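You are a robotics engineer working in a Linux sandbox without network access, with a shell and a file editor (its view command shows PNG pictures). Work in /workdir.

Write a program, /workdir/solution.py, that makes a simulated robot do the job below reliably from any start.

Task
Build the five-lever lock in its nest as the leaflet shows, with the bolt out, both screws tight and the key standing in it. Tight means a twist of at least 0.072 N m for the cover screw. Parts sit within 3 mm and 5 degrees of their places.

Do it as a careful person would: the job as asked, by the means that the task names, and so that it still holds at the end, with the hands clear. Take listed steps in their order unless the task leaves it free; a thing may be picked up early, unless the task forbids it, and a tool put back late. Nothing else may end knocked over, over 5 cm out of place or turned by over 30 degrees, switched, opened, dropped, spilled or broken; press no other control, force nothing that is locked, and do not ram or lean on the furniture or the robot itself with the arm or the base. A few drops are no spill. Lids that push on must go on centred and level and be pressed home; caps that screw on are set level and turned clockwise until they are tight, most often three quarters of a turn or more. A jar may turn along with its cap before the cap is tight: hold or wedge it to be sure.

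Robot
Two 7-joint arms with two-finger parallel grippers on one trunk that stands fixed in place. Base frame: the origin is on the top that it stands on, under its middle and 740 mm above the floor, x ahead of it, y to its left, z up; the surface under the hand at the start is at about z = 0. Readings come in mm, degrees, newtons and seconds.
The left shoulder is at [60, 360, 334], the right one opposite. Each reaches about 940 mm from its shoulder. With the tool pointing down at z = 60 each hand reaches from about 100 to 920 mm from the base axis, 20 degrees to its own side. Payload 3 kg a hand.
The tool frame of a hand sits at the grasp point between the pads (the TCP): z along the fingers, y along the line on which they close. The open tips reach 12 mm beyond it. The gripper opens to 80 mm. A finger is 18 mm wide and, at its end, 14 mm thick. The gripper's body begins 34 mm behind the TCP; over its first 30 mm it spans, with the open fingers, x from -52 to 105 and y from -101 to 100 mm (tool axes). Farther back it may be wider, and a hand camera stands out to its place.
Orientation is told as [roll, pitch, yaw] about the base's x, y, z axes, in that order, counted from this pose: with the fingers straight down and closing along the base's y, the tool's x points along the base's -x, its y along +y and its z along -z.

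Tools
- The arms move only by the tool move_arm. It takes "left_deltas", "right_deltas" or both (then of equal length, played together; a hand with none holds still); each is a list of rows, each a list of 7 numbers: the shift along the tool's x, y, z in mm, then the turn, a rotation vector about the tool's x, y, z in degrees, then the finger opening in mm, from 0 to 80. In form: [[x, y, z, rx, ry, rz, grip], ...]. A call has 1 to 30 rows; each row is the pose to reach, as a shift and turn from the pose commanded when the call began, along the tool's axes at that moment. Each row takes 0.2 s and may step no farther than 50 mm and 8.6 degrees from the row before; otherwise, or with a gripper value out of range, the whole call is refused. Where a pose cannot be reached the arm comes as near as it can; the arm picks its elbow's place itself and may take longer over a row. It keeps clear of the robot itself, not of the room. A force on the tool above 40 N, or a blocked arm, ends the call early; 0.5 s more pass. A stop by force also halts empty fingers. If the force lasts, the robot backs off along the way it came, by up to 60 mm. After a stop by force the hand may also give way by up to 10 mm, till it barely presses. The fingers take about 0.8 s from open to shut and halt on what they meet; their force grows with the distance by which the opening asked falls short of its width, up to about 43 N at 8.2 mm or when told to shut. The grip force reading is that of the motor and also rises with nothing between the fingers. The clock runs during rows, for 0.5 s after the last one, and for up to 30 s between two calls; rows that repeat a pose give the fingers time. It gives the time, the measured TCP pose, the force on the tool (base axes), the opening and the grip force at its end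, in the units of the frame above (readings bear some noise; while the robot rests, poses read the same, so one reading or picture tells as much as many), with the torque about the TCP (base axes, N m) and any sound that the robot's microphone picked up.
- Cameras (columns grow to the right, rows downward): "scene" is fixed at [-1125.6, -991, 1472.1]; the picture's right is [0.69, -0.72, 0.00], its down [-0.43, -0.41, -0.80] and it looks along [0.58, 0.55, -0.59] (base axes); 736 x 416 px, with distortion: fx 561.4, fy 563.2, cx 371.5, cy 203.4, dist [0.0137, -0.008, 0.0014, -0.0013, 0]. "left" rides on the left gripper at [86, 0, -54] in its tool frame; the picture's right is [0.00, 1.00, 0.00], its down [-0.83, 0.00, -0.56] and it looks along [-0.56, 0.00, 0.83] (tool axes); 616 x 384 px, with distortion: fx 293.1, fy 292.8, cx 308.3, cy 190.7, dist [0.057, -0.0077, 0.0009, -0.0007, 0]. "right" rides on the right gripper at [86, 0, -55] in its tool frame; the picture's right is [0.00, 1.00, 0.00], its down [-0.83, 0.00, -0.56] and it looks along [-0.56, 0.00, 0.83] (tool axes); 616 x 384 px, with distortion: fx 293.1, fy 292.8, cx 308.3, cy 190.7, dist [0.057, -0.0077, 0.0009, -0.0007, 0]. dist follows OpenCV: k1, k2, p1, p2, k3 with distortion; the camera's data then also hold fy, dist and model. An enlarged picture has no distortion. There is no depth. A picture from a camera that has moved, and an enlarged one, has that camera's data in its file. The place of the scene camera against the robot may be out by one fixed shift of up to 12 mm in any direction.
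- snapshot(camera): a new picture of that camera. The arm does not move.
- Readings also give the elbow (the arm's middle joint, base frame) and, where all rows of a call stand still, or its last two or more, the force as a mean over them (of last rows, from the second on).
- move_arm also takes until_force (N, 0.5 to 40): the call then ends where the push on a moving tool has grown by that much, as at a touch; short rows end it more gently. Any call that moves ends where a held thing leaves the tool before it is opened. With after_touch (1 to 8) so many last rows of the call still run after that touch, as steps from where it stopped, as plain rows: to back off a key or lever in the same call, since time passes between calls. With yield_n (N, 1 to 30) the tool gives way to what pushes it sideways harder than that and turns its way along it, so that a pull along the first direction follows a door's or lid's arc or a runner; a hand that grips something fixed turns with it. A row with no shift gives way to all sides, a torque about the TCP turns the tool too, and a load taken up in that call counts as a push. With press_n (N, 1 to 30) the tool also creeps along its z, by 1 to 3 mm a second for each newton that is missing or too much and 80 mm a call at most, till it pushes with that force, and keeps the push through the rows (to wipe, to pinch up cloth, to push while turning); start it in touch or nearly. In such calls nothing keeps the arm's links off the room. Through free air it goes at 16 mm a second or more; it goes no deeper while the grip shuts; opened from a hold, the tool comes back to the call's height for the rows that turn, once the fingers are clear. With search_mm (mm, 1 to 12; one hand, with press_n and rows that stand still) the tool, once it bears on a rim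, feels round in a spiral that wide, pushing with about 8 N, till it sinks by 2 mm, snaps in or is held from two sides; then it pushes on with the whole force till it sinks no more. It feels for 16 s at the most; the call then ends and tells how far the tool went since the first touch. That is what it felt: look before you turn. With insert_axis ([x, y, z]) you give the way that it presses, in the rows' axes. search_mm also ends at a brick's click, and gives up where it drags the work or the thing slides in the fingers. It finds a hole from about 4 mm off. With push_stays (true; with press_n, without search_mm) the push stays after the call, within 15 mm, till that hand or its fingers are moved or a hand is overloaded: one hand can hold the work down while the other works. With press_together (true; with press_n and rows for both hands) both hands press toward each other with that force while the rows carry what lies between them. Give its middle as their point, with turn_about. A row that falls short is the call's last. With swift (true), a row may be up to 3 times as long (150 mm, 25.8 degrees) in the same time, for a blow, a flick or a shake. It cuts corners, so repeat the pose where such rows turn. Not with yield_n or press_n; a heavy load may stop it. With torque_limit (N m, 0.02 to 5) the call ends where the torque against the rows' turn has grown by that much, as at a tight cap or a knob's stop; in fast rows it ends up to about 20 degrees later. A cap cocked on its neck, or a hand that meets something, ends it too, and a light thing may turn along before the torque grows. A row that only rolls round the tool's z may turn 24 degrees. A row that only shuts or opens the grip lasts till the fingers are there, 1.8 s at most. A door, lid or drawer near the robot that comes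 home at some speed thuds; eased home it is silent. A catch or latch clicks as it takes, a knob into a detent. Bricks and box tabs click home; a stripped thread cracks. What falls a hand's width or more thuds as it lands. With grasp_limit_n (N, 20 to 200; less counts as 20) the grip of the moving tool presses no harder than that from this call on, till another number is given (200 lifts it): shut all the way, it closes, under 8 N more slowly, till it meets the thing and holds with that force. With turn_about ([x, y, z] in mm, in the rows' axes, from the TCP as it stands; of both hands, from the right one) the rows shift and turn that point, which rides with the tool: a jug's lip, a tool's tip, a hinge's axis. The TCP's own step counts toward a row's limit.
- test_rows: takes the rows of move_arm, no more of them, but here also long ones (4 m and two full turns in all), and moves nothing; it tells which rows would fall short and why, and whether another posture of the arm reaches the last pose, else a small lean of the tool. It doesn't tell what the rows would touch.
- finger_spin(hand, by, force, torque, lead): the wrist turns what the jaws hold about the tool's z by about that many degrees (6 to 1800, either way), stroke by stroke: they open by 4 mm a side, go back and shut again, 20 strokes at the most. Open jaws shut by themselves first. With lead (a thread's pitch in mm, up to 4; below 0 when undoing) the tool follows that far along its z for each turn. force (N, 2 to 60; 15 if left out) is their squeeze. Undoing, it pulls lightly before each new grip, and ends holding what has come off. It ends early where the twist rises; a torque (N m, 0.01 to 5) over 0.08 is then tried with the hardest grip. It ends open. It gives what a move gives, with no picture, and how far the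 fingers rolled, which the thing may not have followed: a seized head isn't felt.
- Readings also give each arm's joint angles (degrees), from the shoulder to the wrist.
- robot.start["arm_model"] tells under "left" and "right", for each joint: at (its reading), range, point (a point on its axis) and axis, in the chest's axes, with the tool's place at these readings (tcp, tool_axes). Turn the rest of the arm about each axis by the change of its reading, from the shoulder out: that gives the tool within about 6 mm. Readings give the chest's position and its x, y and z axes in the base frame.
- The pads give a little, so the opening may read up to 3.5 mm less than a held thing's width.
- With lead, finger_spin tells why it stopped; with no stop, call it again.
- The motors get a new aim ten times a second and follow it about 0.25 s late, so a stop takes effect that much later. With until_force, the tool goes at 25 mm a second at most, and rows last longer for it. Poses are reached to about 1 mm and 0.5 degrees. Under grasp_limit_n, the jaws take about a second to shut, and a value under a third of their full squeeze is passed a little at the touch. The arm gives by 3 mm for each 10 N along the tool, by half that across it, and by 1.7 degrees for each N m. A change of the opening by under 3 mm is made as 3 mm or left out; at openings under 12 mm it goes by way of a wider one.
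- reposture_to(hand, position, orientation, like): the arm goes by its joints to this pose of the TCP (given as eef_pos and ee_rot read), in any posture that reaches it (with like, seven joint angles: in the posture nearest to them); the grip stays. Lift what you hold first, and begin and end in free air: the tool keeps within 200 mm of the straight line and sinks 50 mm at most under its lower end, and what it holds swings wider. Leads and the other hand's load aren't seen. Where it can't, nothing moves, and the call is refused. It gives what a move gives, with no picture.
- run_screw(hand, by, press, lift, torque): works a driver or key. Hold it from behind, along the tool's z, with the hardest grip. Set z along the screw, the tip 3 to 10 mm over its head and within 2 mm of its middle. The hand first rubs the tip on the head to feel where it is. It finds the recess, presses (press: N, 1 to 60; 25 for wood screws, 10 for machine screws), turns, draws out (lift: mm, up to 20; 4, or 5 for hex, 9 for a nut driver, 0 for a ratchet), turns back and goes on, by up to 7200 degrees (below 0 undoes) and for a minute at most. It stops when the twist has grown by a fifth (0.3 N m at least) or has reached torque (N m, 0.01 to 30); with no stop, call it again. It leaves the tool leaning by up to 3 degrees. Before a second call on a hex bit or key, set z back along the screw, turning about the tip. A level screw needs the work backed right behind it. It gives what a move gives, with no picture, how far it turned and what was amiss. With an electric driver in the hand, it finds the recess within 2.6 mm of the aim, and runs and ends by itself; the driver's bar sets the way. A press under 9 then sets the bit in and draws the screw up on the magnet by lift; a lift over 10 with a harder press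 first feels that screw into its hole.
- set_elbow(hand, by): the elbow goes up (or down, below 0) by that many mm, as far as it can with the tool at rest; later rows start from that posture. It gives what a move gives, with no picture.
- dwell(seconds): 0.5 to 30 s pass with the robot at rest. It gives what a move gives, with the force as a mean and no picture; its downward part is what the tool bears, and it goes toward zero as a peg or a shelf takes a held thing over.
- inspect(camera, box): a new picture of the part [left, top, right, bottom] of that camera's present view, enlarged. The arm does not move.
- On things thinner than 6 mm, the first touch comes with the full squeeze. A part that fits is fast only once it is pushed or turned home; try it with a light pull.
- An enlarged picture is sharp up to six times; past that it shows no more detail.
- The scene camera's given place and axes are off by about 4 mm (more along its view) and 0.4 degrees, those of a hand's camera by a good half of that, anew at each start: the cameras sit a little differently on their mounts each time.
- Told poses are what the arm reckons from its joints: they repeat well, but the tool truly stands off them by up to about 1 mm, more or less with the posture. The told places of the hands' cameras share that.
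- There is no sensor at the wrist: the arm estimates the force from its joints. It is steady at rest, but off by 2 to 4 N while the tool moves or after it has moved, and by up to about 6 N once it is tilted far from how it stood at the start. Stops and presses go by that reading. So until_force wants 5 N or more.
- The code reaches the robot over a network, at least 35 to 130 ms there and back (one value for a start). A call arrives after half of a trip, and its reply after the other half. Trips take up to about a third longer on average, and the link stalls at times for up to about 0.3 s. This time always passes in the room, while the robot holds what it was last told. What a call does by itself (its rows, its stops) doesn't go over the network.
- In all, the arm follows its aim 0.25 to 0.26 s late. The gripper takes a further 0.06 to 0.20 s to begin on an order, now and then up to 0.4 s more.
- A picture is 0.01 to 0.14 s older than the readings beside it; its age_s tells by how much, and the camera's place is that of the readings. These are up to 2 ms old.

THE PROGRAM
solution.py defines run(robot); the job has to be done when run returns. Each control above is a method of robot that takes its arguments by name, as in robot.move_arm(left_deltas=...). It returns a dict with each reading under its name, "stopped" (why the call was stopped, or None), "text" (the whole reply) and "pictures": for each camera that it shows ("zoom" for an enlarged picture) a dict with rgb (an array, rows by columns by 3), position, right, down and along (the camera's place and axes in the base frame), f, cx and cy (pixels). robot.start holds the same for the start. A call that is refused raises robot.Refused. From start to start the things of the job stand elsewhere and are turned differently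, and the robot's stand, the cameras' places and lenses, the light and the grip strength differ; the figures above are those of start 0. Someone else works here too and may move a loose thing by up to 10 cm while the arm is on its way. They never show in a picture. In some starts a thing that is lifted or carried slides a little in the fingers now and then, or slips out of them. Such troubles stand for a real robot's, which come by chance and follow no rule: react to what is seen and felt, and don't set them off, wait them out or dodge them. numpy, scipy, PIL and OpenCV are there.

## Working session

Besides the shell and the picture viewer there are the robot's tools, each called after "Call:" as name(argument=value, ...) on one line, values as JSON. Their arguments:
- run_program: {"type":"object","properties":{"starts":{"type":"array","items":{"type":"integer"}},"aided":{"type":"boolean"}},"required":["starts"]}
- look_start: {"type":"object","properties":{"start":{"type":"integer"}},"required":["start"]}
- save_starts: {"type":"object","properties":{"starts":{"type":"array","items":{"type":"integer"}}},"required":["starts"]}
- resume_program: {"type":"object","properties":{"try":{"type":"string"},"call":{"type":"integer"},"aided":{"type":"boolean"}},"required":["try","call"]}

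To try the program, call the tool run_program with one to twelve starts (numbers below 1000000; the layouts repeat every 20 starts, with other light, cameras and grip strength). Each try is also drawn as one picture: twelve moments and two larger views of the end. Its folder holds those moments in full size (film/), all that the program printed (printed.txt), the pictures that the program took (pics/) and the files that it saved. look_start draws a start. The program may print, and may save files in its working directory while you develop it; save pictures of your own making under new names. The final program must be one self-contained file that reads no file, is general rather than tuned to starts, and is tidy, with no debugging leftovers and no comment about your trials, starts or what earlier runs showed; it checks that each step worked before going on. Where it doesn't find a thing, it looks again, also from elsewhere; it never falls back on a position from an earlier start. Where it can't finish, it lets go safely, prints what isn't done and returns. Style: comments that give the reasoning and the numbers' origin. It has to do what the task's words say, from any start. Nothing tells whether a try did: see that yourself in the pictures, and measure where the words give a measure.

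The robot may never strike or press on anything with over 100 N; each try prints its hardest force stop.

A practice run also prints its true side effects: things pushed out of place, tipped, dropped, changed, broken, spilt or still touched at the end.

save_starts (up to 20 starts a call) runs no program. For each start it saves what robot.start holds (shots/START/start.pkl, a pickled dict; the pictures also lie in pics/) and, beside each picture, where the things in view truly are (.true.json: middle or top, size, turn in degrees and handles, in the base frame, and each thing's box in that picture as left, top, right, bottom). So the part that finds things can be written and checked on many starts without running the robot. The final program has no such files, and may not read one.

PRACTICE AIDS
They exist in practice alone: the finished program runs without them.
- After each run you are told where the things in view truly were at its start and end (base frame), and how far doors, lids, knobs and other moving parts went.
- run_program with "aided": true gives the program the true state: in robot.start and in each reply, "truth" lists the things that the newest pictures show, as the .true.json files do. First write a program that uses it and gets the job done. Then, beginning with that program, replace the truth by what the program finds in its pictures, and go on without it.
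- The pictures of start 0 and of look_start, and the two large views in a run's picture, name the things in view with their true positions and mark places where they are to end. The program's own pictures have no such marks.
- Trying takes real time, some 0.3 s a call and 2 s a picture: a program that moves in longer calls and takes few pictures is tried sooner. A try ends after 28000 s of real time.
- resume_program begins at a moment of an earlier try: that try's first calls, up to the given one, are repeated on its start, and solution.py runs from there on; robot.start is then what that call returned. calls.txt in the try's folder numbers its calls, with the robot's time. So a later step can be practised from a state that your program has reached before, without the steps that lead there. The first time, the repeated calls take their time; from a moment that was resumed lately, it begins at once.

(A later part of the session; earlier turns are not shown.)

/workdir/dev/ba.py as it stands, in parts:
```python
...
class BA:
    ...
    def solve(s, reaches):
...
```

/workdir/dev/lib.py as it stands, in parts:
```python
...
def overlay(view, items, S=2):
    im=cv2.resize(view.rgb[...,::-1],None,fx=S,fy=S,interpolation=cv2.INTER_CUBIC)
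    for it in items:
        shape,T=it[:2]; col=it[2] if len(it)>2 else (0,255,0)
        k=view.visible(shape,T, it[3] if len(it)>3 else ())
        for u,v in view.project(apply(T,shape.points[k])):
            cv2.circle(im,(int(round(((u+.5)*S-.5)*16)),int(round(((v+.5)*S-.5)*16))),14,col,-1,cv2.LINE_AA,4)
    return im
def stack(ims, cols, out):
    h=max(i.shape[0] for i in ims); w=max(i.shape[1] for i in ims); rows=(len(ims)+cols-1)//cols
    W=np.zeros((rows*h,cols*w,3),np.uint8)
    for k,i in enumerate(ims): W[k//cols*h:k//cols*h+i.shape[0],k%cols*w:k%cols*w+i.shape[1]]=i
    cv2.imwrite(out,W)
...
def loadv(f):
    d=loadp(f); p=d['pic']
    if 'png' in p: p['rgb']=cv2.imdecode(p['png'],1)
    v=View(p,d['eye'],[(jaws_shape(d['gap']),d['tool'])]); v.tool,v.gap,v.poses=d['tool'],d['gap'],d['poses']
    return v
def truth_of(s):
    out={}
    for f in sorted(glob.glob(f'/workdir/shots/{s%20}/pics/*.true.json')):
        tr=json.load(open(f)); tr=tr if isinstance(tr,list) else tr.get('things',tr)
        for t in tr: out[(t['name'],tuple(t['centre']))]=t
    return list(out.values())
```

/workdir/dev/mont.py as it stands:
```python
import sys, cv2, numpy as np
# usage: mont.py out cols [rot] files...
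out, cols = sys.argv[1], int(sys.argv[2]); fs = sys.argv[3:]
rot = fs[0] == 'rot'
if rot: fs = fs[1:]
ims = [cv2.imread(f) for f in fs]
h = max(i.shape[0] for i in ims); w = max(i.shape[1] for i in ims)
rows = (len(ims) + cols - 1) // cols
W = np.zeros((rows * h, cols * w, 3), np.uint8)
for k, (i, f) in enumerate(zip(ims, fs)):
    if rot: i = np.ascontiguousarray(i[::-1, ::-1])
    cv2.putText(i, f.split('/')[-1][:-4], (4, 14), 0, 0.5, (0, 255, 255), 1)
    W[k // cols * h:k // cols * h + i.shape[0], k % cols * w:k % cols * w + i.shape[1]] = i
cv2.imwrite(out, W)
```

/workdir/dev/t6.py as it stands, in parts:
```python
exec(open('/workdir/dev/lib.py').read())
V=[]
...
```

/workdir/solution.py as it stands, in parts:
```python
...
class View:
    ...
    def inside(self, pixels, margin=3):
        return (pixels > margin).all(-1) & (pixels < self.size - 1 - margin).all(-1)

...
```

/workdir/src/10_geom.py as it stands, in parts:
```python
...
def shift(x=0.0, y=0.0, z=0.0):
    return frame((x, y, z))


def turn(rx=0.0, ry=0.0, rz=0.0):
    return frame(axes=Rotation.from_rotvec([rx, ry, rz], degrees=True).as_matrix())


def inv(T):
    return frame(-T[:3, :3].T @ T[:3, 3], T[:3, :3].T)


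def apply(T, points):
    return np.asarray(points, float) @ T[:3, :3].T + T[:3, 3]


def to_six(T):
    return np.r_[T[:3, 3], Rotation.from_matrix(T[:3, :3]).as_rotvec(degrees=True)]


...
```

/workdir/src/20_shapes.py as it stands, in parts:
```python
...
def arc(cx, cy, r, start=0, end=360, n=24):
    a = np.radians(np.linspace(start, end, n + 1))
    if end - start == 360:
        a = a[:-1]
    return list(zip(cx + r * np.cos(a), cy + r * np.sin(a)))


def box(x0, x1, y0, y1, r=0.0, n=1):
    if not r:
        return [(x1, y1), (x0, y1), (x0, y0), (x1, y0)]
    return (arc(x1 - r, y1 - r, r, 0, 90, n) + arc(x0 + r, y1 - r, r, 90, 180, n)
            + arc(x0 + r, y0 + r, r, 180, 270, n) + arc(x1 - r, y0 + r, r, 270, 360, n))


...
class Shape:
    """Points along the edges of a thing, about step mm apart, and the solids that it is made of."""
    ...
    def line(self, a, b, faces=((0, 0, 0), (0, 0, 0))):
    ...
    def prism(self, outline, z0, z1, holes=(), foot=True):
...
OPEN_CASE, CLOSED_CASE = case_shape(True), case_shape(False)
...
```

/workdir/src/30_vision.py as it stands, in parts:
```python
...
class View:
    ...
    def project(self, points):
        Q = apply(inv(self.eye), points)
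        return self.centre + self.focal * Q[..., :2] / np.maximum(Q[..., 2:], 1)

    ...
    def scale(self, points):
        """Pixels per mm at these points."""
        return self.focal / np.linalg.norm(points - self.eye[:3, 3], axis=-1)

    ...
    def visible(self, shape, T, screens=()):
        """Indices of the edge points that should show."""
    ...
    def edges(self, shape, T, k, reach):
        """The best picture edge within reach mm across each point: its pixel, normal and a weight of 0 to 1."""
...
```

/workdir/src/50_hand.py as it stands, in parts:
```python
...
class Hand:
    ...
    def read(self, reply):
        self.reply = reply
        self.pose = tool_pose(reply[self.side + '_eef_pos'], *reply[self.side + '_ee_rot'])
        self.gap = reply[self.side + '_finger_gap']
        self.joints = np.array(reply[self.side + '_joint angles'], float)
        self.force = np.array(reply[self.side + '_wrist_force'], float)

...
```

Call:
run_program(starts=[0,1,2,4,5,6,7,8,9,10])

```text
start 0: the program ran to its end; ended at 14 s after 22 calls; force stops 0; side effects: none; picture: runs/037_start0/film.png
truly, at the start (base frame, mm): deadbolt middle [79.0, -112.0, 9.0], turned 110.0 degrees; green-dot lever middle [260.0, 468.0, 13.0], turned -3.0 degrees; white-dot lever middle [260.0, 241.0, 13.0], turned 1.0 degrees; blue-dot lever middle [260.0, 413.0, 13.0], turned -1.0 degrees; black-dot lever middle [260.0, 354.0, 13.0], turned 3.0 degrees; keyhole curtain middle [261.0, -14.0, 9.0], turned -76.0 degrees; lock cover middle [215.0, -94.0, 7.0], turned -11.0 degrees; leaflet middle [475.0, 389.0, 133.0], turned -94.0 degrees; yellow screwdriver middle [362.0, -107.0, 15.0], turned -83.0 degrees; stock carton middle [600.0, -340.0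, 45.0], turned -95.0 degrees; lock case middle [253.0, 98.0, 20.0], turned -90.0 degrees
truly, at the end (base frame, mm): deadbolt middle [79.0, -112.0, 9.0], turned 110.0 degrees; red-dot lever middle [260.0, 298.0, 13.0], turned 2.0 degrees; green-dot lever middle [260.0, 468.0, 13.0], turned -3.0 degrees; white-dot lever middle [260.0, 241.0, 13.0], turned 1.0 degrees; blue-dot lever middle [260.0, 413.0, 13.0], turned -1.0 degrees; black-dot lever middle [260.0, 354.0, 13.0], turned 3.0 degrees; keyhole curtain middle [261.0, -14.0, 9.0], turned -76.0 degrees; lock cover middle [215.0, -94.0, 7.0], turned -11.0 degrees; leaflet middle [475.0, 389.0, 133.0], turned -94.0 degrees; stock carton middle [600.0, -340.0, 45.0], turned -95.0 degrees

start 1: the program ran to its end; ended at 15 s after 22 calls; force stops 0; side effects: none; picture: runs/037_start1/film.png
truly, at the start (base frame, mm): deadbolt middle [372.0, -292.0, 9.0], turned -58.0 degrees; red-dot lever middle [310.0, 298.0, 13.0], turned 2.0 degrees; green-dot lever middle [310.0, 467.0, 13.0], turned -3.0 degrees; white-dot lever middle [310.0, 241.0, 13.0], turned 1.0 degrees; blue-dot lever middle [310.0, 413.0, 13.0], turned -1.0 degrees; black-dot lever middle [310.0, 354.0, 13.0], turned 3.0 degrees; keyhole curtain middle [164.0, 197.0, 9.0], turned 74.0 degrees; lock cover middle [57.0, -175.0, 7.0], turned 55.0 degrees; lever key middle [266.0, -273.0, 41.0], turned -90.0 degrees; leaflet middle [552.0, 240.0, 133.0], turned -91.0 degrees; yellow screwdriver middle [446.0, -92.0, 15.0], turned -91.0 degrees; stock carton middle [650.0, -340.0, 45.0], turned -95.0 degrees; lock case middle [303.0, 98.0, 20.0], turned -90.0 degrees
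truly, at the end (base frame, mm): deadbolt middle [372.0, -292.0, 9.0], turned -58.0 degrees; red-dot lever middle [310.0, 298.0, 13.0], turned 2.0 degrees; green-dot lever middle [310.0, 467.0, 13.0], turned -3.0 degrees; white-dot lever middle [310.0, 241.0, 13.0], turned 1.0 degrees; blue-dot lever middle [310.0, 413.0, 13.0], turned -1.0 degrees; black-dot lever middle [310.0, 354.0, 13.0], turned 3.0 degrees; keyhole curtain middle [164.0, 197.0, 9.0], turned 74.0 degrees; lock cover middle [57.0, -175.0, 7.0], turned 55.0 degrees; lever key middle [266.0, -273.0, 41.0], turned -90.0 degrees; cover screw middle [377.0, -99.0, 4.0], turned -43.0 degrees; leaflet middle [552.0, 240.0, 133.0], turned -91.0 degrees; stock carton middle [650.0, -340.0, 45.0], turned -95.0 degrees

start 2: the program ran to its end; ended at 12 s after 22 calls; force stops 0; side effects: none; picture: runs/037_start2/film.png
truly, at the start (base frame, mm): deadbolt middle [373.0, -437.0, 9.0], turned -35.0 degrees; red-dot lever middle [310.0, 248.0, 13.0], turned 2.0 degrees; green-dot lever middle [310.0, 418.0, 13.0], turned -3.0 degrees; white-dot lever middle [310.0, 191.0, 13.0], turned 1.0 degrees; blue-dot lever middle [310.0, 363.0, 13.0], turned -1.0 degrees; black-dot lever middle [310.0, 304.0, 13.0], turned 3.0 degrees; keyhole curtain middle [220.0, 99.0, 9.0], turned 173.0 degrees; lock cover middle [297.0, -149.0, 7.0], turned -41.0 degrees; lever key middle [266.0, -323.0, 41.0], turned -90.0 degrees; cover screw middle [274.0, -400.0, 4.0], turned 85.0 degrees; cover screw middle [379.0, -331.0, 4.0], turned 82.0 degrees; leaflet middle [581.0, 299.0, 133.0], turned -98.0 degrees; yellow screwdriver middle [483.0, -166.0, 15.0], turned -53.0 degrees; stock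 carton middle [650.0, -390.0, 45.0], turned -95.0 degrees; lock case middle [303.0, 48.0, 20.0], turned -90.0 degrees
truly, at the end (base frame, mm): deadbolt middle [373.0, -437.0, 9.0], turned -35.0 degrees; red-dot lever middle [310.0, 248.0, 13.0], turned 2.0 degrees; green-dot lever middle [310.0, 418.0, 13.0], turned -3.0 degrees; white-dot lever middle [310.0, 191.0, 13.0], turned 1.0 degrees; blue-dot lever middle [310.0, 363.0, 13.0], turned -1.0 degrees; black-dot lever middle [310.0, 304.0, 13.0], turned 3.0 degrees; keyhole curtain middle [220.0, 99.0, 9.0], turned 173.0 degrees; lock cover middle [297.0, -149.0, 7.0], turned -41.0 degrees; lever key middle [266.0, -323.0, 41.0], turned -90.0 degrees; cover screw middle [274.0, -400.0, 4.0], turned 85.0 degrees; cover screw middle [379.0, -331.0, 4.0], turned 82.0 degrees; leaflet middle [581.0, 299.0, 133.0], turned -98.0 degrees; stock carton middle [650.0, -390.0, 45.0], turned -95.0 degrees

start 4: the program ran to its end; ended at 15 s after 22 calls; force stops 0; side effects: none; picture: runs/037_start4/film.png
truly, at the start (base frame, mm): deadbolt middle [143.0, -145.0, 9.0], turned 130.0 degrees; red-dot lever middle [310.0, 248.0, 13.0], turned 2.0 degrees; green-dot lever middle [310.0, 417.0, 13.0], turned -3.0 degrees; white-dot lever middle [307.0, 188.0, 13.0], turned -8.0 degrees; blue-dot lever middle [310.0, 363.0, 13.0], turned -1.0 degrees; black-dot lever middle [310.0, 304.0, 13.0], turned 3.0 degrees; keyhole curtain middle [242.0, -149.0, 9.0], turned 49.0 degrees; lock cover middle [415.0, -338.0, 7.0], turned 59.0 degrees; lever key middle [266.0, -323.0, 41.0], turned -90.0 degrees; leaflet middle [607.0, 198.0, 133.0], turned -85.0 degrees; yellow screwdriver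 middle [448.0, -125.0, 15.0], turned -89.0 degrees; stock carton middle [650.0, -390.0, 45.0], turned -95.0 degrees; lock case middle [303.0, 48.0, 20.0], turned -90.0 degrees
truly, at the end (base frame, mm): deadbolt middle [143.0, -145.0, 9.0], turned 130.0 degrees; red-dot lever middle [310.0, 248.0, 13.0], turned 2.0 degrees; green-dot lever middle [310.0, 417.0, 13.0], turned -3.0 degrees; white-dot lever middle [307.0, 188.0, 13.0], turned -8.0 degrees; blue-dot lever middle [310.0, 363.0, 13.0], turned -1.0 degrees; black-dot lever middle [310.0, 304.0, 13.0], turned 3.0 degrees; keyhole curtain middle [242.0, -149.0, 9.0], turned 49.0 degrees; lock cover middle [415.0, -338.0, 7.0], turned 59.0 degrees; lever key middle [266.0, -323.0, 41.0], turned -90.0 degrees; cover screw middle [386.0, -191.0, 3.0], turned -53.0 degrees; leaflet middle [607.0, 198.0, 133.0], turned -85.0 degrees; stock carton middle [650.0, -390.0, 45.0], turned -95.0 degrees

start 5: the program ran to its end; ended at 15 s after 22 calls; force stops 0; side effects: none; picture: runs/037_start5/film.png
truly, at the start (base frame, mm): deadbolt middle [126.0, -65.0, 9.0], turned -125.0 degrees; red-dot lever middle [310.0, 198.0, 13.0], turned 2.0 degrees; green-dot lever middle [310.0, 367.0, 13.0], turned -3.0 degrees; white-dot lever middle [310.0, 141.0, 13.0], turned 1.0 degrees; blue-dot lever middle [310.0, 313.0, 13.0], turned -1.0 degrees; black-dot lever middle [310.0, 254.0, 13.0], turned 3.0 degrees; keyhole curtain middle [167.0, 40.0, 9.0], turned -86.0 degrees; lock cover middle [157.0, -224.0, 7.0], turned 116.0 degrees; lever key middle [266.0, -373.0, 41.0], turned -90.0 degrees; cover screw middle [410.0, -23.0, 4.0], turned -56.0 degrees; cover screw middle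 [407.0, -221.0, 4.0], turned -128.0 degrees; leaflet middle [594.0, 219.0, 133.0], turned -87.0 degrees; yellow screwdriver middle [558.0, -124.0, 15.0], turned -103.0 degrees; stock carton middle [650.0, -440.0, 45.0], turned -95.0 degrees; lock case middle [303.0, -2.0, 20.0], turned -90.0 degrees
truly, at the end (base frame, mm): deadbolt middle [126.0, -65.0, 9.0], turned -125.0 degrees; red-dot lever middle [310.0, 198.0, 13.0], turned 2.0 degrees; green-dot lever middle [310.0, 367.0, 13.0], turned -3.0 degrees; white-dot lever middle [310.0, 141.0, 13.0], turned 1.0 degrees; blue-dot lever middle [310.0, 313.0, 13.0], turned -1.0 degrees; black-dot lever middle [310.0, 254.0, 13.0], turned 3.0 degrees; keyhole curtain middle [167.0, 40.0, 9.0], turned -86.0 degrees; lock cover middle [157.0, -224.0, 7.0], turned 116.0 degrees; lever key middle [266.0, -373.0, 41.0], turned -90.0 degrees; cover screw middle [410.0, -23.0, 4.0], turned -56.0 degrees; cover screw middle [407.0, -221.0, 4.0], turned -128.0 degrees; leaflet middle [594.0, 219.0, 133.0], turned -87.0 degrees; stock carton middle [650.0, -440.0, 45.0], turned -95.0 degrees

start 6: the program ran to its end; ended at 15 s after 22 calls; force stops 0; side effects: none; picture: runs/037_start6/film.png
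truly, at the start (base frame, mm): deadbolt middle [421.0, 88.0, 9.0], turned -145.0 degrees; red-dot lever middle [310.0, 248.0, 13.0], turned 2.0 degrees; green-dot lever middle [310.0, 417.0, 13.0], turned -3.0 degrees; white-dot lever middle [310.0, 191.0, 13.0], turned 1.0 degrees; blue-dot lever middle [310.0, 363.0, 13.0], turned -1.0 degrees; black-dot lever middle [310.0, 304.0, 13.0], turned 3.0 degrees; keyhole curtain middle [148.0, -11.0, 9.0], turned 159.0 degrees; lock cover middle [289.0, -139.0, 7.0], turned -173.0 degrees; lever key middle [266.0, -323.0, 41.0], turned -90.0 degrees; leaflet middle [606.0, 210.0, 133.0], turned -85.0 degrees; yellow screwdriver middle [466.0, -147.0, 15.0], turned -93.0 degrees; stock carton middle [650.0, -390.0, 45.0], turned -95.0 degrees; lock case middle [303.0, 48.0, 20.0], turned -90.0 degrees
truly, at the end (base frame, mm): deadbolt middle [421.0, 88.0, 9.0], turned -145.0 degrees; red-dot lever middle [310.0, 248.0, 13.0], turned 2.0 degrees; green-dot lever middle [310.0, 417.0, 13.0], turned -3.0 degrees; white-dot lever middle [310.0, 191.0, 13.0], turned 1.0 degrees; blue-dot lever middle [310.0, 363.0, 13.0], turned -1.0 degrees; black-dot lever middle [310.0, 304.0, 13.0], turned 3.0 degrees; keyhole curtain middle [148.0, -11.0, 9.0], turned 159.0 degrees; lock cover middle [289.0, -139.0, 7.0], turned -173.0 degrees; lever key middle [266.0, -323.0, 41.0], turned -90.0 degrees; cover screw middle [319.0, -108.0, 6.0], turned -167.0 degrees; leaflet middle [606.0, 210.0, 133.0], turned -85.0 degrees; stock carton middle [650.0, -390.0, 45.0], turned -95.0 degrees

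start 7: the program ran to its end; ended at 14 s after 22 calls; force stops 0; side effects: none; picture: runs/037_start7/film.png
truly, at the start (base frame, mm): deadbolt middle [225.0, -330.0, 9.0], turned -83.0 degrees; red-dot lever middle [310.0, 348.0, 13.0], turned 2.0 degrees; green-dot lever middle [310.0, 517.0, 13.0], turned -3.0 degrees; white-dot lever middle [310.0, 291.0, 13.0], turned 1.0 degrees; blue-dot lever middle [310.0, 463.0, 13.0], turned -1.0 degrees; black-dot lever middle [310.0, 404.0, 13.0], turned 3.0 degrees; keyhole curtain middle [430.0, 46.0, 9.0], turned -55.0 degrees; lock cover middle [167.0, -102.0, 7.0], turned -93.0 degrees; lever key middle [266.0, -223.0, 41.0], turned -90.0 degrees; cover screw middle [291.0, -11.0, 4.0], turned -58.0 degrees; cover screw middle [406.0, -89.0, 4.0], turned 145.0 degrees; leaflet middle [604.0, 352.0, 133.0], turned -83.0 degrees; stock carton middle [650.0, -290.0, 45.0], turned -95.0 degrees; yellow screwdriver middle [514.0, 9.0, 15.0], turned -71.0 degrees; lock case middle [303.0, 148.0, 20.0], turned -90.0 degrees
truly, at the end (base frame, mm): deadbolt middle [225.0, -330.0, 9.0], turned -83.0 degrees; red-dot lever middle [310.0, 348.0, 13.0], turned 2.0 degrees; green-dot lever middle [310.0, 517.0, 13.0], turned -3.0 degrees; white-dot lever middle [310.0, 291.0, 13.0], turned 1.0 degrees; blue-dot lever middle [310.0, 463.0, 13.0], turned -1.0 degrees; black-dot lever middle [310.0, 404.0, 13.0], turned 3.0 degrees; keyhole curtain middle [430.0, 46.0, 9.0], turned -55.0 degrees; lock cover middle [167.0, -102.0, 7.0], turned -93.0 degrees; lever key middle [266.0, -223.0, 41.0], turned -90.0 degrees; cover screw middle [291.0, -11.0, 4.0], turned -58.0 degrees; cover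 screw middle [406.0, -89.0, 4.0], turned 145.0 degrees; leaflet middle [604.0, 352.0, 133.0], turned -83.0 degrees; key packet middle [413.0, -575.0, 9.0], turned -96.0 degrees; brass padlock middle [303.0, -568.0, 9.0], turned -82.0 degrees; stock carton middle [650.0, -290.0, 45.0], turned -95.0 degrees

start 8: the program ran to its end; ended at 13 s after 22 calls; force stops 0; side effects: none; picture: runs/037_start8/film.png
truly, at the start (base frame, mm): deadbolt middle [146.0, 143.0, 9.0], turned -97.0 degrees; red-dot lever middle [310.0, 298.0, 13.0], turned 2.0 degrees; green-dot lever middle [310.0, 467.0, 13.0], turned -3.0 degrees; white-dot lever middle [310.0, 241.0, 13.0], turned 1.0 degrees; blue-dot lever middle [310.0, 413.0, 13.0], turned -1.0 degrees; black-dot lever middle [310.0, 354.0, 13.0], turned 3.0 degrees; keyhole curtain middle [149.0, -211.0, 9.0], turned 133.0 degrees; lock cover middle [363.0, -160.0, 7.0], turned -90.0 degrees; lever key middle [266.0, -273.0, 41.0], turned -90.0 degrees; yellow screwdriver middle [531.0, -87.0, 15.0], turned -78.0 degrees; leaflet middle [522.0, 310.0, 133.0], turned -75.0 degrees; stock carton middle [650.0, -340.0, 45.0], turned -95.0 degrees; lock case middle [303.0, 98.0, 20.0], turned -90.0 degrees
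truly, at the end (base frame, mm): deadbolt middle [146.0, 143.0, 9.0], turned -97.0 degrees; red-dot lever middle [310.0, 298.0, 13.0], turned 2.0 degrees; green-dot lever middle [310.0, 467.0, 13.0], turned -3.0 degrees; white-dot lever middle [310.0, 241.0, 13.0], turned 1.0 degrees; blue-dot lever middle [310.0, 413.0, 13.0], turned -1.0 degrees; black-dot lever middle [310.0, 354.0, 13.0], turned 3.0 degrees; keyhole curtain middle [149.0, -211.0, 9.0], turned 133.0 degrees; lock cover middle [363.0, -160.0, 7.0], turned -90.0 degrees; lever key middle [266.0, -273.0, 41.0], turned -90.0 degrees; cover screw middle [367.0, -241.0, 3.0], turned -23.0 degrees; leaflet middle [522.0, 310.0, 133.0], turned -75.0 degrees; stock carton middle [650.0, -340.0, 45.0], turned -95.0 degrees

start 9: the program ran to its end; ended at 15 s after 22 calls; force stops 0; side effects: none; picture: runs/037_start9/film.png
truly, at the start (base frame, mm): deadbolt middle [60.0, -202.0, 9.0], turned -178.0 degrees; red-dot lever middle [310.0, 348.0, 13.0], turned 2.0 degrees; green-dot lever middle [310.0, 518.0, 13.0], turned -3.0 degrees; white-dot lever middle [310.0, 291.0, 13.0], turned 1.0 degrees; blue-dot lever middle [310.0, 463.0, 13.0], turned -1.0 degrees; black-dot lever middle [310.0, 404.0, 13.0], turned 3.0 degrees; keyhole curtain middle [415.0, 72.0, 9.0], turned -64.0 degrees; lock cover middle [130.0, 31.0, 7.0], turned 139.0 degrees; lever key middle [266.0, -223.0, 41.0], turned -90.0 degrees; leaflet middle [581.0, 359.0, 133.0], turned -90.0 degrees; yellow screwdriver middle [515.0, 3.0, 15.0], turned -77.0 degrees; stock carton middle [650.0, -290.0, 45.0], turned -95.0 degrees; lock case middle [303.0, 148.0, 20.0], turned -90.0 degrees
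truly, at the end (base frame, mm): deadbolt middle [60.0, -202.0, 9.0], turned -178.0 degrees; red-dot lever middle [310.0, 348.0, 13.0], turned 2.0 degrees; green-dot lever middle [310.0, 518.0, 13.0], turned -3.0 degrees; white-dot lever middle [310.0, 291.0, 13.0], turned 1.0 degrees; blue-dot lever middle [310.0, 463.0, 13.0], turned -1.0 degrees; black-dot lever middle [310.0, 404.0, 13.0], turned 3.0 degrees; keyhole curtain middle [415.0, 72.0, 9.0], turned -64.0 degrees; lock cover middle [130.0, 31.0, 7.0], turned 139.0 degrees; lever key middle [266.0, -223.0, 41.0], turned -90.0 degrees; leaflet middle [581.0, 359.0, 133.0], turned -90.0 degrees; key packet middle [413.0, -575.0, 9.0], turned -96.0 degrees; brass padlock middle [303.0, -568.0, 9.0], turned -82.0 degrees; stock carton middle [650.0, -290.0, 45.0], turned -95.0 degrees

start 10: the program ran to its end; ended at 13 s after 22 calls; force stops 0; side effects: none; picture: runs/037_start10/film.png
truly, at the start (base frame, mm): deadbolt middle [75.0, -178.0, 9.0], turned 107.0 degrees; red-dot lever middle [310.0, 198.0, 13.0], turned 2.0 degrees; green-dot lever middle [310.0, 367.0, 13.0], turned -3.0 degrees; white-dot lever middle [314.0, 140.0, 13.0], turned 4.0 degrees; blue-dot lever middle [310.0, 313.0, 13.0], turned -1.0 degrees; black-dot lever middle [316.0, 254.0, 13.0], turned 2.0 degrees; keyhole curtain middle [164.0, 49.0, 9.0], turned -102.0 degrees; lock cover middle [346.0, -204.0, 7.0], turned -86.0 degrees; lever key middle [266.0, -373.0, 41.0], turned -90.0 degrees; leaflet middle [533.0, 289.0, 133.0], turned -85.0 degrees; yellow screwdriver middle [470.0, -127.0, 15.0], turned -114.0 degrees; stock carton middle [650.0, -440.0, 45.0], turned -95.0 degrees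; lock case middle [303.0, -2.0, 20.0], turned -90.0 degrees
truly, at the end (base frame, mm): deadbolt middle [75.0, -178.0, 9.0], turned 107.0 degrees; red-dot lever middle [310.0, 198.0, 13.0], turned 2.0 degrees; green-dot lever middle [310.0, 367.0, 13.0], turned -3.0 degrees; white-dot lever middle [314.0, 140.0, 13.0], turned 4.0 degrees; blue-dot lever middle [310.0, 313.0, 13.0], turned -1.0 degrees; black-dot lever middle [316.0, 254.0, 13.0], turned 2.0 degrees; keyhole curtain middle [164.0, 49.0, 9.0], turned -102.0 degrees; lock cover middle [346.0, -204.0, 7.0], turned -86.0 degrees; lever key middle [266.0, -373.0, 41.0], turned -90.0 degrees; cover screw middle [401.0, -328.0, 4.0], turned 162.0 degrees; leaflet middle [533.0, 289.0, 133.0], turned -85.0 degrees; stock carton middle [650.0, -440.0, 45.0], turned -95.0 degrees
```

```bash
cd /workdir; ls runs | tail -10; python3 dev/mont.py /tmp/a.png 2 runs/03[7-9]_start0/00[1238]*.jpg runs/0*_start9/00[38]*.jpg
```

```text
037_start0
037_start1
037_start10
037_start2
037_start4
037_start5
037_start6
037_start7
037_start8
037_start9
```

View /tmp/a.png

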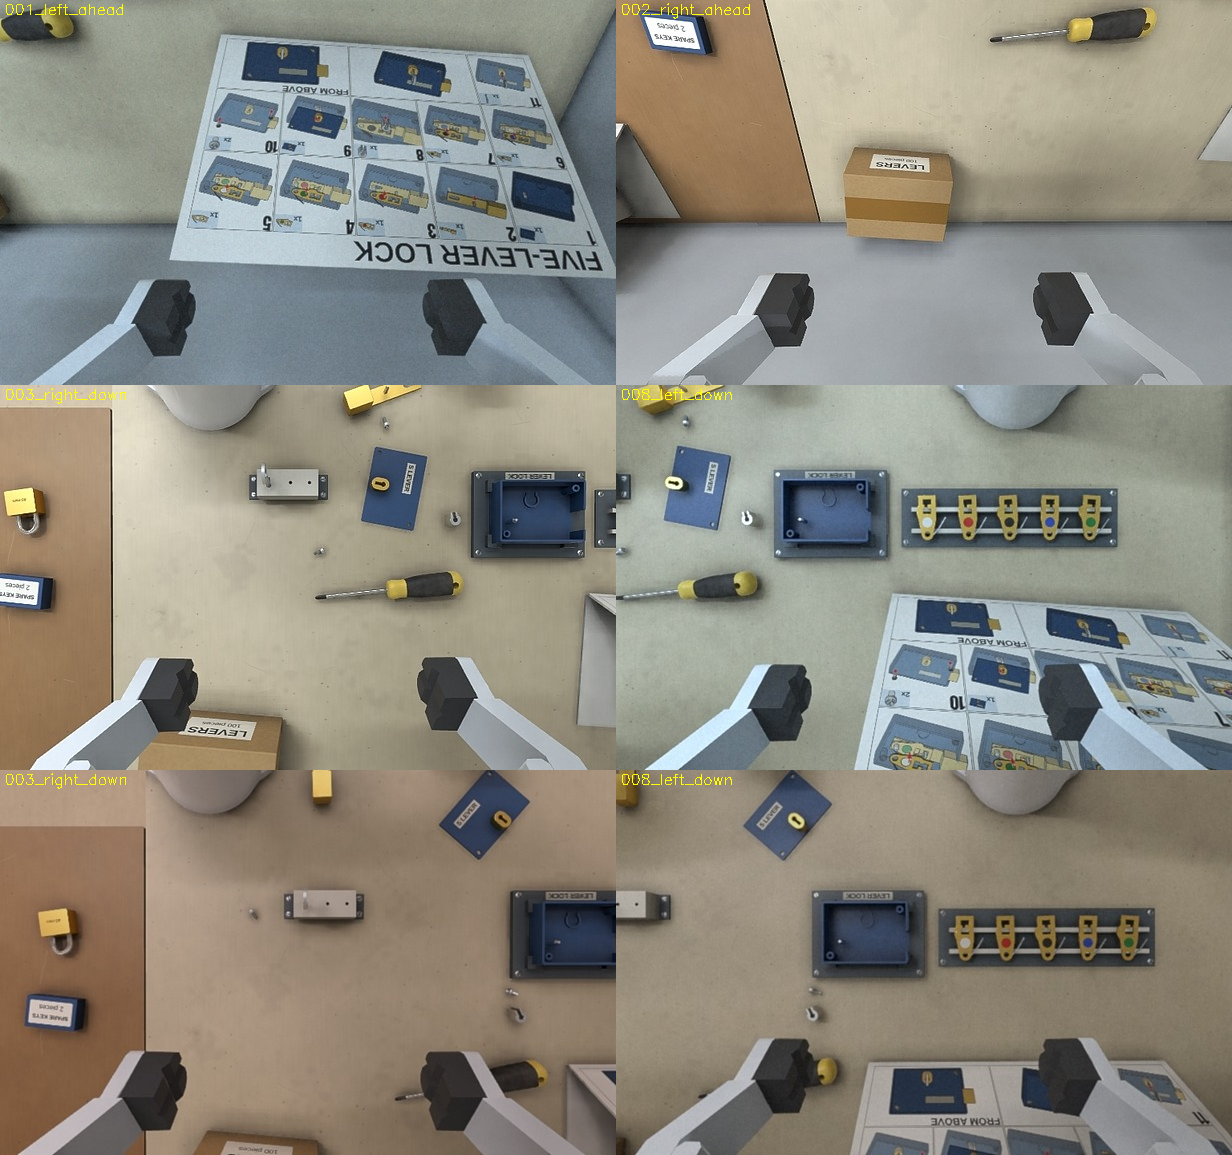

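```bash
cd /workdir; export OPENBLAS_NUM_THREADS=1; cat > dev/fitp.py <<'EOF'
# fit free parameters of a shape (and its poses) to views
exec(open('/workdir/dev/lib.py').read())
def fit_params(build, p0, sig, items, reaches=(5,4,3,2,1.5,1,.7,.5)):
    """items: list of (views, pose, screens); poses get x,y,yaw freedom"""
    p=np.array(p0,float); n=len(p); poses=[it[1] for it in items]
    for reach in reaches:
        s=build(*p); N=n+3*len(items); H=np.zeros((N,N)); g=np.zeros(N)
        H[:n,:n]=np.diag(1/np.square(sig)); g[:n]=-(p-p0)/np.square(sig); H[n:,n:]+=np.eye(N-n)*1e-3
        ss=[]
        for j in range(n):
            for e in (0.003,-0.003,0.0011):
                q=p.copy(); q[j]+=e; s2=build(*q)
                if len(s2.points)==len(s.points): break
            ss.append((s2.points-s.points)/e)
        for i,(views,_,scr) in enumerate(items):
            T=poses[i]
            for v in views:
                k=v.visible(s,T,scr)
                if len(k)<5: continue
                found,normal,w=v.edges(s,T,k,reach); sc=v.scale(apply(T,s.points[k]))
                m=lambda P,U:((v.project(apply(U,P))-found)*normal).sum(1)/sc
                m0=m(s.points[k],T); J=np.zeros((len(k),N))
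                for j in range(n): J[:,j]=(m(s.points[k]+.01*ss[j][k],T)-m0)/.01
                for j,U in enumerate((shift(.01)@T,shift(0,.01)@T,T@turn(rz=.01))): J[:,n+3*i+j]=(m(s.points[k],U)-m0)/.01
                w=w/(1+(m0/(.5*reach))**2)**2/.3**2
                H+=J.T@(w[:,None]*J); g-=J.T@(w*m0)
        d=np.linalg.solve(H,g); p+=d[:n]
        for i in range(len(items)): a=d[n+3*i:n+3*i+3]; poses[i]=shift(a[0],a[1])@poses[i]@turn(rz=a[2])
    return p,poses
def ground(v,uv,z):
    ray=v.eye[:3,:3]@np.r_[(np.array(uv)-v.centre)/v.focal,1]; e=v.eye[:3,3]
    return e+ray*(z-e[2])/ray[2]
EOF
cat > /tmp/w.py <<'EOF'
exec(open('dev/fitp.py').read())
v=loadv('runs/037_start0/008_left_down.pkl')
for n,uv,z in (('nest',(774-616,470-385),8),('nest',(888-616,558-385),8),('rack',(902-616,488-385),4),('rack',(1117-616,546-385),4),('rail',(911-616,509-385),12),('rail',(1111-616,531-385),12),('leaf',(893-616,594-385),0),('leaf',(1185-616,610-385),0)): print(n,ground(v,uv,z))
v=loadv('runs/037_start0/003_right_down.pkl')
for n,uv,z in (('block',(257,468-385),28),('block',(319,496-385),28),('plate',(249,474-385),4),('plate',(327,500-385),4)): print(n,ground(v,uv,z))
v=loadv('runs/037_start0/001_left_ahead.pkl')
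for n,uv,z in (('leaf',(219,35),0),('leaf',(526,55),0),('top',(171,259),265)): print(n,ground(v,uv,z))
print([t for t in truth_of(0) if t['name'] in('leaflet','stock carton','lever key')])
EOF
python3 /tmp/w.py; python3 dev/mont.py /tmp/a.png 2 runs/037_start1/00[46]*.jpg runs/037_start1/0{09,11}*.jpg
```

```text
nest [191.22  19.04   8.  ]
nest [315.53 179.63   8.  ]
rack [215.56 199.33   4.  ]
rack [298.53 506.49   4.  ]
rail [247.2  212.44  12.  ]
rail [278.25 492.82  12.  ]
leaf [367.03 185.8    0.  ]
leaf [390.71 607.79   0.  ]
block [ 194.4  -288.16   28.  ]
block [ 232.36 -203.89   28.  ]
plate [ 194.51 -303.64    4.  ]
plate [ 231.83 -191.38    4.  ]
leaf [367.61 180.94   0.  ]
leaf [393.63 605.41   0.  ]
top [515.49 177.24 265.  ]
[{'name': 'leaflet', 'centre': [475.0, 389.0, 133.0], 'size': [420.0, 193.0, 265.0], 'yaw': -94.0, 'tilt': 0, 'foot_top_z': [0.0, 265.0], 'box': [356, 120, 446, 221]}, {'name': 'stock carton', 'centre': [600.0, -340.0, 45.0], 'size': [160.0, 120.0, 90.0], 'yaw': -95.0, 'tilt': 0, 'foot_top_z': [0.0, 90.0], 'box': [529, 217, 586, 268]}]
```

View /tmp/a.png

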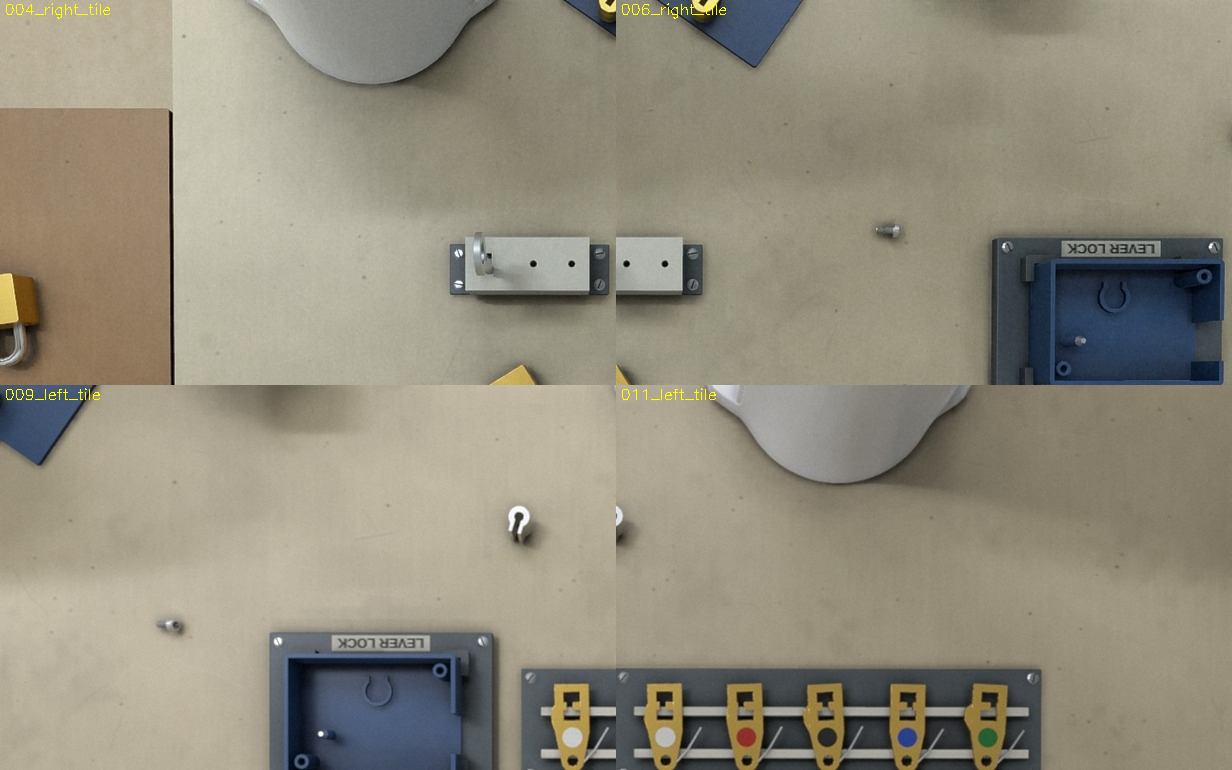

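```bash
cd /workdir; export OPENBLAS_NUM_THREADS=1; cat > /tmp/w.py <<'EOF'
exec(open('dev/fitp.py').read())
S={0:(253,98),1:(303,98),2:(303,48),5:(303,-2),7:(303,148),9:(303,148)}
V={s:[loadv(f) for f in sorted(glob.glob(f'runs/037_start{s}/0*.pkl'))] for s in S}
def nest(a,b,h):
    s=Shape(2.); s.prism(box(-a,a,-b,b),0,h); return s
it=[(V[s][2:],shift(*S[s])@turn(rz=-90),[(CLOSED_CASE,shift(*S[s])@turn(rz=-90))]) for s in S]
p,P=fit_params(nest,(80,62,8),(3,3,3),it); print('nest',p,[to_six(T)[[0,1,5]] for T in P][:3]); PN=P; pn=p
def rack(a,b,h,l,r0,r1,w,t):
    s=Shape(2.); s.prism(box(-a,a,-b,b),0,h)
    for r in (r0,r1): s.prism(box(-l,l,r-w,r+w),h,t,foot=False)
    return s
it=[(V[s][7:],shift(S[s][0]+4,S[s][1]+255)@turn(rz=-90),[]) for s in S]
it.append(([loadv(f) for f in glob.glob('runs/035_start3/0*_[rgwb][erhl][dei ua]*.pkl')],shift(307,353)@turn(rz=-90),[]))
p,P=fit_params(rack,(153,41,4,140,-9.5,20.5,3,12.5),(3,3,2,3,2,2,1,1),it,(3,2,1.5,1,.7,.5)); print('rack',p,[to_six(T)[[0,1,5]] for T in P]); PR=P; pr=p
def block(a,b,h,l,w,t,h1,h2,hy):
    s=Shape(1.5); s.prism(box(-a,a,-b,b),t,h,[arc(x,hy,2.5,n=8) for x in (h1,h2)],foot=False); s.prism(box(-l,l,-w,w),0,t); return s
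it=[(V[s][2:],shift(S[s][0]-39,S[s][1]-344)@turn(rz=-90),[]) for s in S]
p,P=fit_params(block,(42,19,28,56,19,4,-4,-30,0),(3,3,5,3,3,2,3,3,2),it,(3,2,1.5,1,.7,.5)); print('block',p,[to_six(T)[[0,1,5]] for T in P]); PB=P; pb=p
ims=[overlay(V[1][i],[(nest(*pn),PN[1]),(rack(*pr),PR[1]),(block(*pb),PB[1])],1) for i in (3,5,8,10)]
stack(ims,2,'/tmp/a.png')
EOF
python3 /tmp/w.py
```

```text
nest [79.84 62.38  7.91] [array([253.24,  97.51, -90.06]), array([302.89,  97.32, -90.1 ]), array([302.4 ,  48.32, -89.89])]
rack [155.43  42.38   1.28 140.19 -10.23  19.88   3.15  11.38] [array([257.54, 353.02, -90.02]), array([307.35, 351.93, -90.03]), array([307.34, 303.24, -89.91]), array([307.03, 252.67, -90.09]), array([305.86, 403.87, -89.89]), array([308.42, 405.15, -89.98]), array([307.4 , 353.83, -89.98])]
block [ 41.91  18.27  26.47  56.92  18.75   3.49  -3.91 -29.77  -0.32] [array([ 213.24, -247.14,  -90.4 ]), array([ 262.71, -247.2 ,  -90.14]), array([ 263.06, -296.62,  -89.75]), array([ 265.49, -347.82,  -90.75]), array([ 264.27, -196.73,  -89.69]), array([ 263.34, -196.92,  -90.28])]
```

View /tmp/a.png

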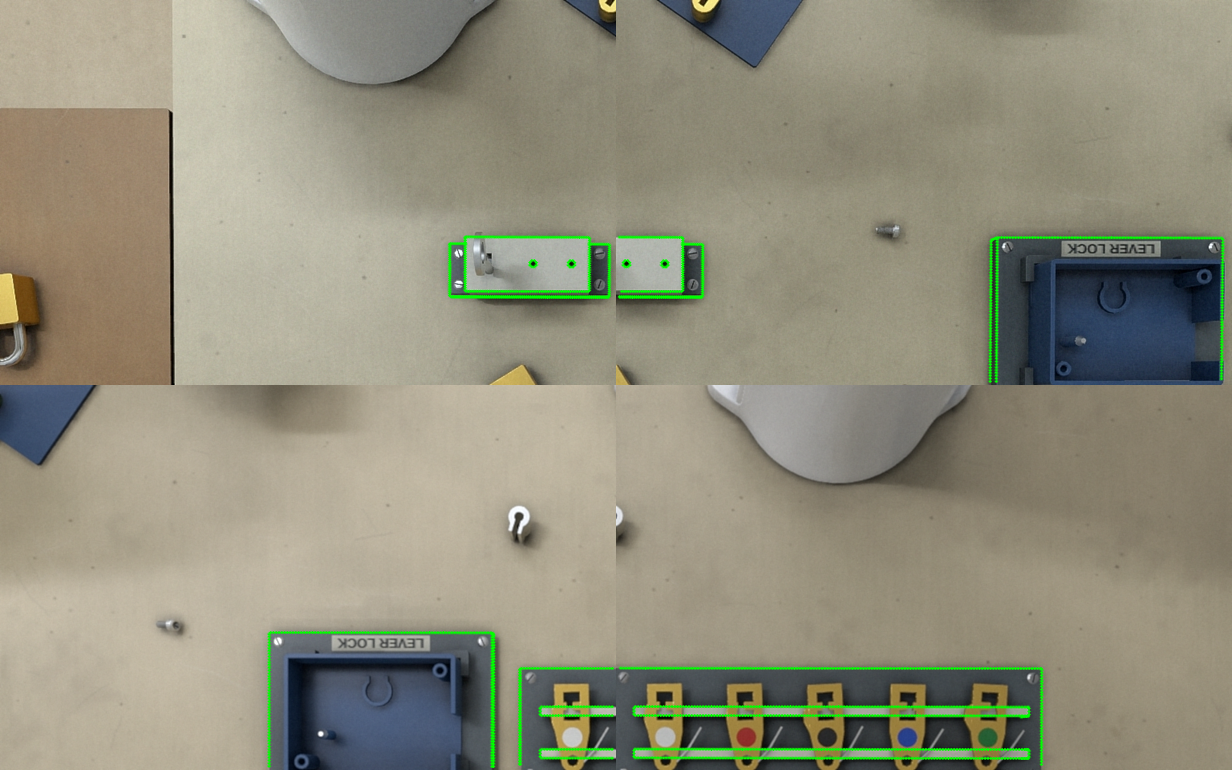

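```bash
cd /workdir; export OPENBLAS_NUM_THREADS=1; cat > /tmp/w.py <<'EOF'
exec(open('dev/fitp.py').read())
case=shift(303,98)@turn(rz=-90)
def nest(o,i,lx,ly,h):
    s=Shape(1.); s.prism(box(-80,80,-62.2,62.2),0,8)
    for a in (-1,1):
        for b in (-1,1):
            s.prism([(a*x,b*y) for x,y in ((58+o,42+o),(lx,42+o),(lx,42+i),(58+i,42+i),(58+i,ly),(58+o,ly))],8,h)
    return s
fs=glob.glob('runs/025_start3/00[1-3]*.pkl')+glob.glob('runs/030_start3/00[135]*.pkl')+glob.glob('runs/034_start3/00[156]*.pkl')+glob.glob('runs/035_start3/004*.pkl')
V=[loadv(f) for f in fs]
it=[([v],case,[(CLOSED_CASE,case)]) for v in V]
p,P=fit_params(nest,(6.5,.5,46,30,16),(1,.3,3,3,3),it,(3,2,1.5,1,.7,.5)); print(p)
ims=[overlay(V[i],[(nest(*p),P[i],(0,255,0),[(CLOSED_CASE,case)])],1) for i in (0,3,6,9)]
def leaf(x0,x1,h,w):
    s=Shape(6.); s.line((x0,-w,1),(x0,w,1)); s.line((x1,-w,h),(x1,w,h)); s.line((x0,-w,1),(x1,-w,h)); s.line((x0,w,1),(x1,w,h)); return s
it=[]
for s in (0,1,2,4,5,7):
    t=[t for t in truth_of(s) if t['name']=='leaflet'][0]
    it.append(([loadv(f) for f in sorted(glob.glob(f'runs/037_start{s}/00[1238]*.pkl'))],shift(*t['centre'][:2])@turn(rz=t['yaw']+90),[]))
p,P=fit_params(leaf,(-96,45,265,210),(1,10,5,3),it,(10,7,5,3,2)); print(p,[to_six(inv(i[1])@T)[[0,1,5]] for i,T in zip(it,P)])
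ims.append(overlay(it[1][0][0],[(leaf(*p),P[1])],1)); ims.append(overlay(it[3][0][0],[(leaf(*p),P[3])],1))
stack(ims,2,'/tmp/a.png')
EOF
python3 /tmp/w.py
```

```text
[ 6.14  0.03 46.18 30.43 15.37]
[-96.04  49.33 259.72 210.55] [array([ 0.15, -0.3 ,  0.35]), array([-0.69, -0.84,  0.26]), array([ 0.38, -0.19,  0.36]), array([ 0.04, -0.63,  0.14]), array([-0.17, -0.93, -0.63]), array([-0.54,  0.56,  0.19])]
```

View /tmp/a.png

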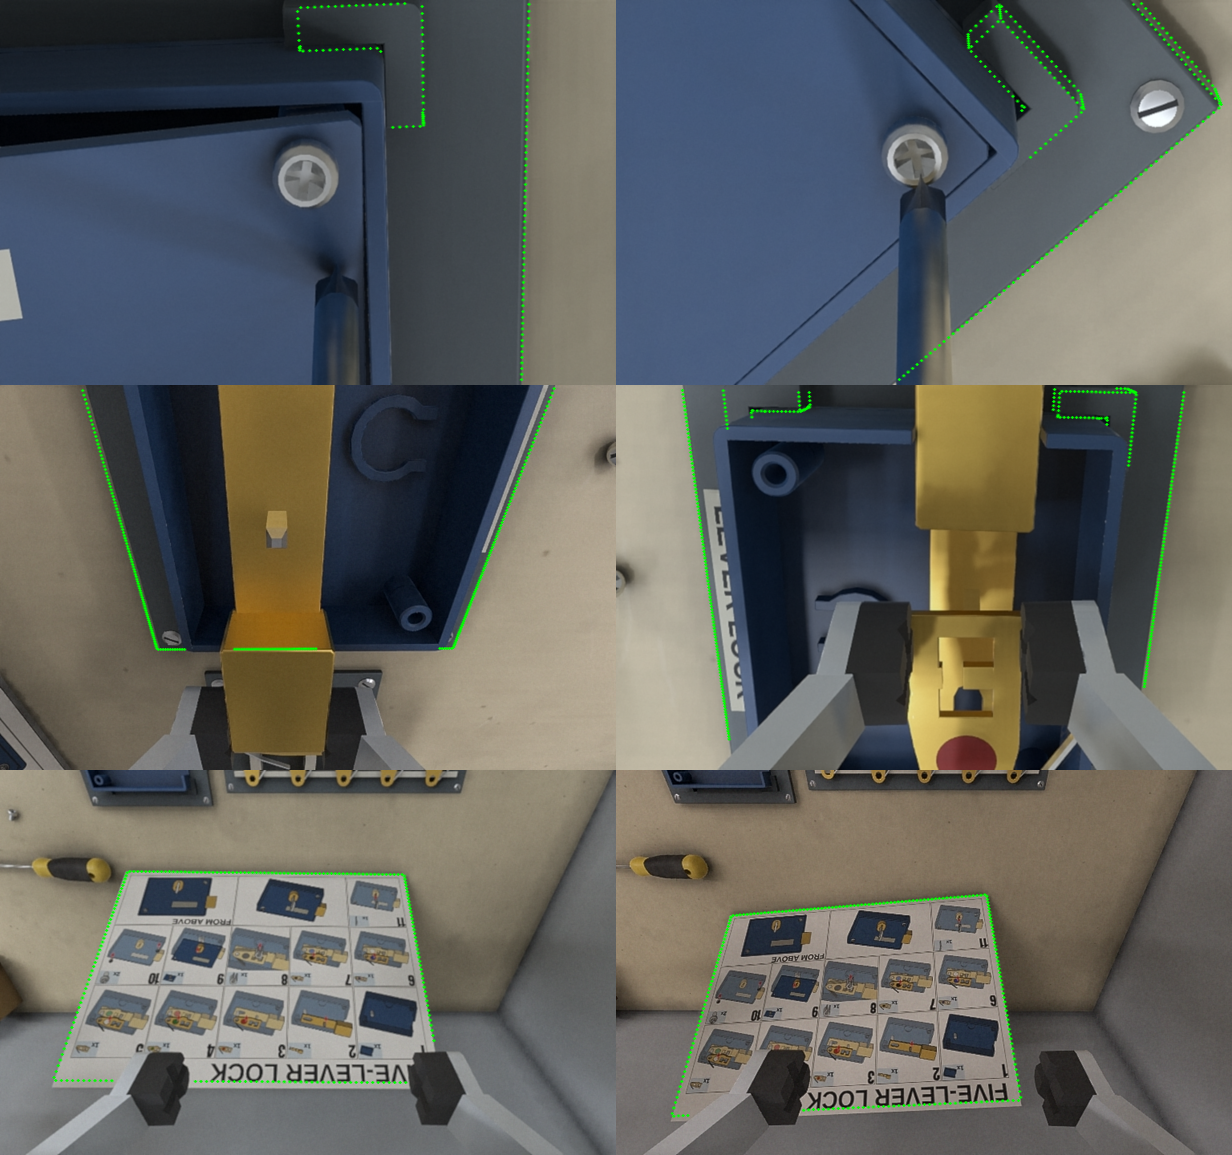

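```bash
cd /workdir; export OPENBLAS_NUM_THREADS=1; cat > /tmp/w.py <<'EOF'
exec(open('dev/lib.py').read())
ims=[]
for s,P in ((6,(319,-108,4)),(4,(386,-191,3)),(8,(367,-241,3))):
    best=None
    for f in sorted(glob.glob(f'runs/037_start{s}/*tile.pkl')):
        v=loadv(f); uv=v.project(np.array(P,float))
        if v.inside(uv,45): best=(v,uv); break
    v,uv=best; c=cv2.getRectSubPix(v.rgb,(120,100),tuple(uv))[...,::-1]; ims.append(cv2.resize(c,None,fx=3.4,fy=3.4,interpolation=cv2.INTER_CUBIC))
for f in ('runs/032_start3/001_head.png','runs/031_start3/002_head.png'):
    ims.append(cv2.resize(cv2.imread(f)[92:292,188:428],None,fx=1.7,fy=1.7))
ims.append(cv2.resize(cv2.imread('runs/007_start3/mast.png'),(408,255)))
stack(ims,3,'/tmp/a.png')
for s in range(20):
    print(s,[(t['centre'],t['tilt']) for t in truth_of(s) if t['name']=='cover screw'],[(t['name'],t['tilt']) for t in truth_of(s) if t['tilt'] and t['name'] not in('cover screw','yellow screwdriver')])
EOF
python3 /tmp/w.py; grep -n "finger_spin" runs/017_start3/solution.py
```

```text
0 [] []
1 [] [('lever key', 2)]
2 [([274.0, -400.0, 4.0], 77), ([379.0, -331.0, 4.0], 77)] [('lever key', 2)]
3 [([205.0, 99.0, 4.0], 77), ([292.0, -64.0, 4.0], 77)] [('lever key', 2)]
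4 [] [('lever key', 2)]
5 [([410.0, -23.0, 4.0], 77), ([407.0, -221.0, 4.0], 77)] [('lever key', 2)]
6 [] [('lever key', 2)]
7 [([291.0, -11.0, 4.0], 77), ([406.0, -89.0, 4.0], 77)] [('lever key', 2)]
8 [] [('lever key', 2)]
9 [] [('lever key', 2)]
10 [] [('lever key', 2)]
11 [] [('lever key', 2)]
12 [] [('lever key', 2)]
13 [] [('lever key', 2)]
14 [([343.0, -220.0, 4.0], 78), ([412.0, -211.0, 4.0], 77)] [('lever key', 2)]
15 [([171.0, -18.0, 4.0], 77)] [('lever key', 2)]
16 [] [('lever key', 2)]
17 [] [('lever key', 2)]
18 [([187.0, 39.0, 4.0], 77)] [('lever key', 2)]
19 [] [('lever key', 2)]
646:        R.read(robot.finger_spin(hand='right', by=900, force=15, torque=0.12, lead=0.8)); R.aim = R.pose; R.opening = R.gap
```

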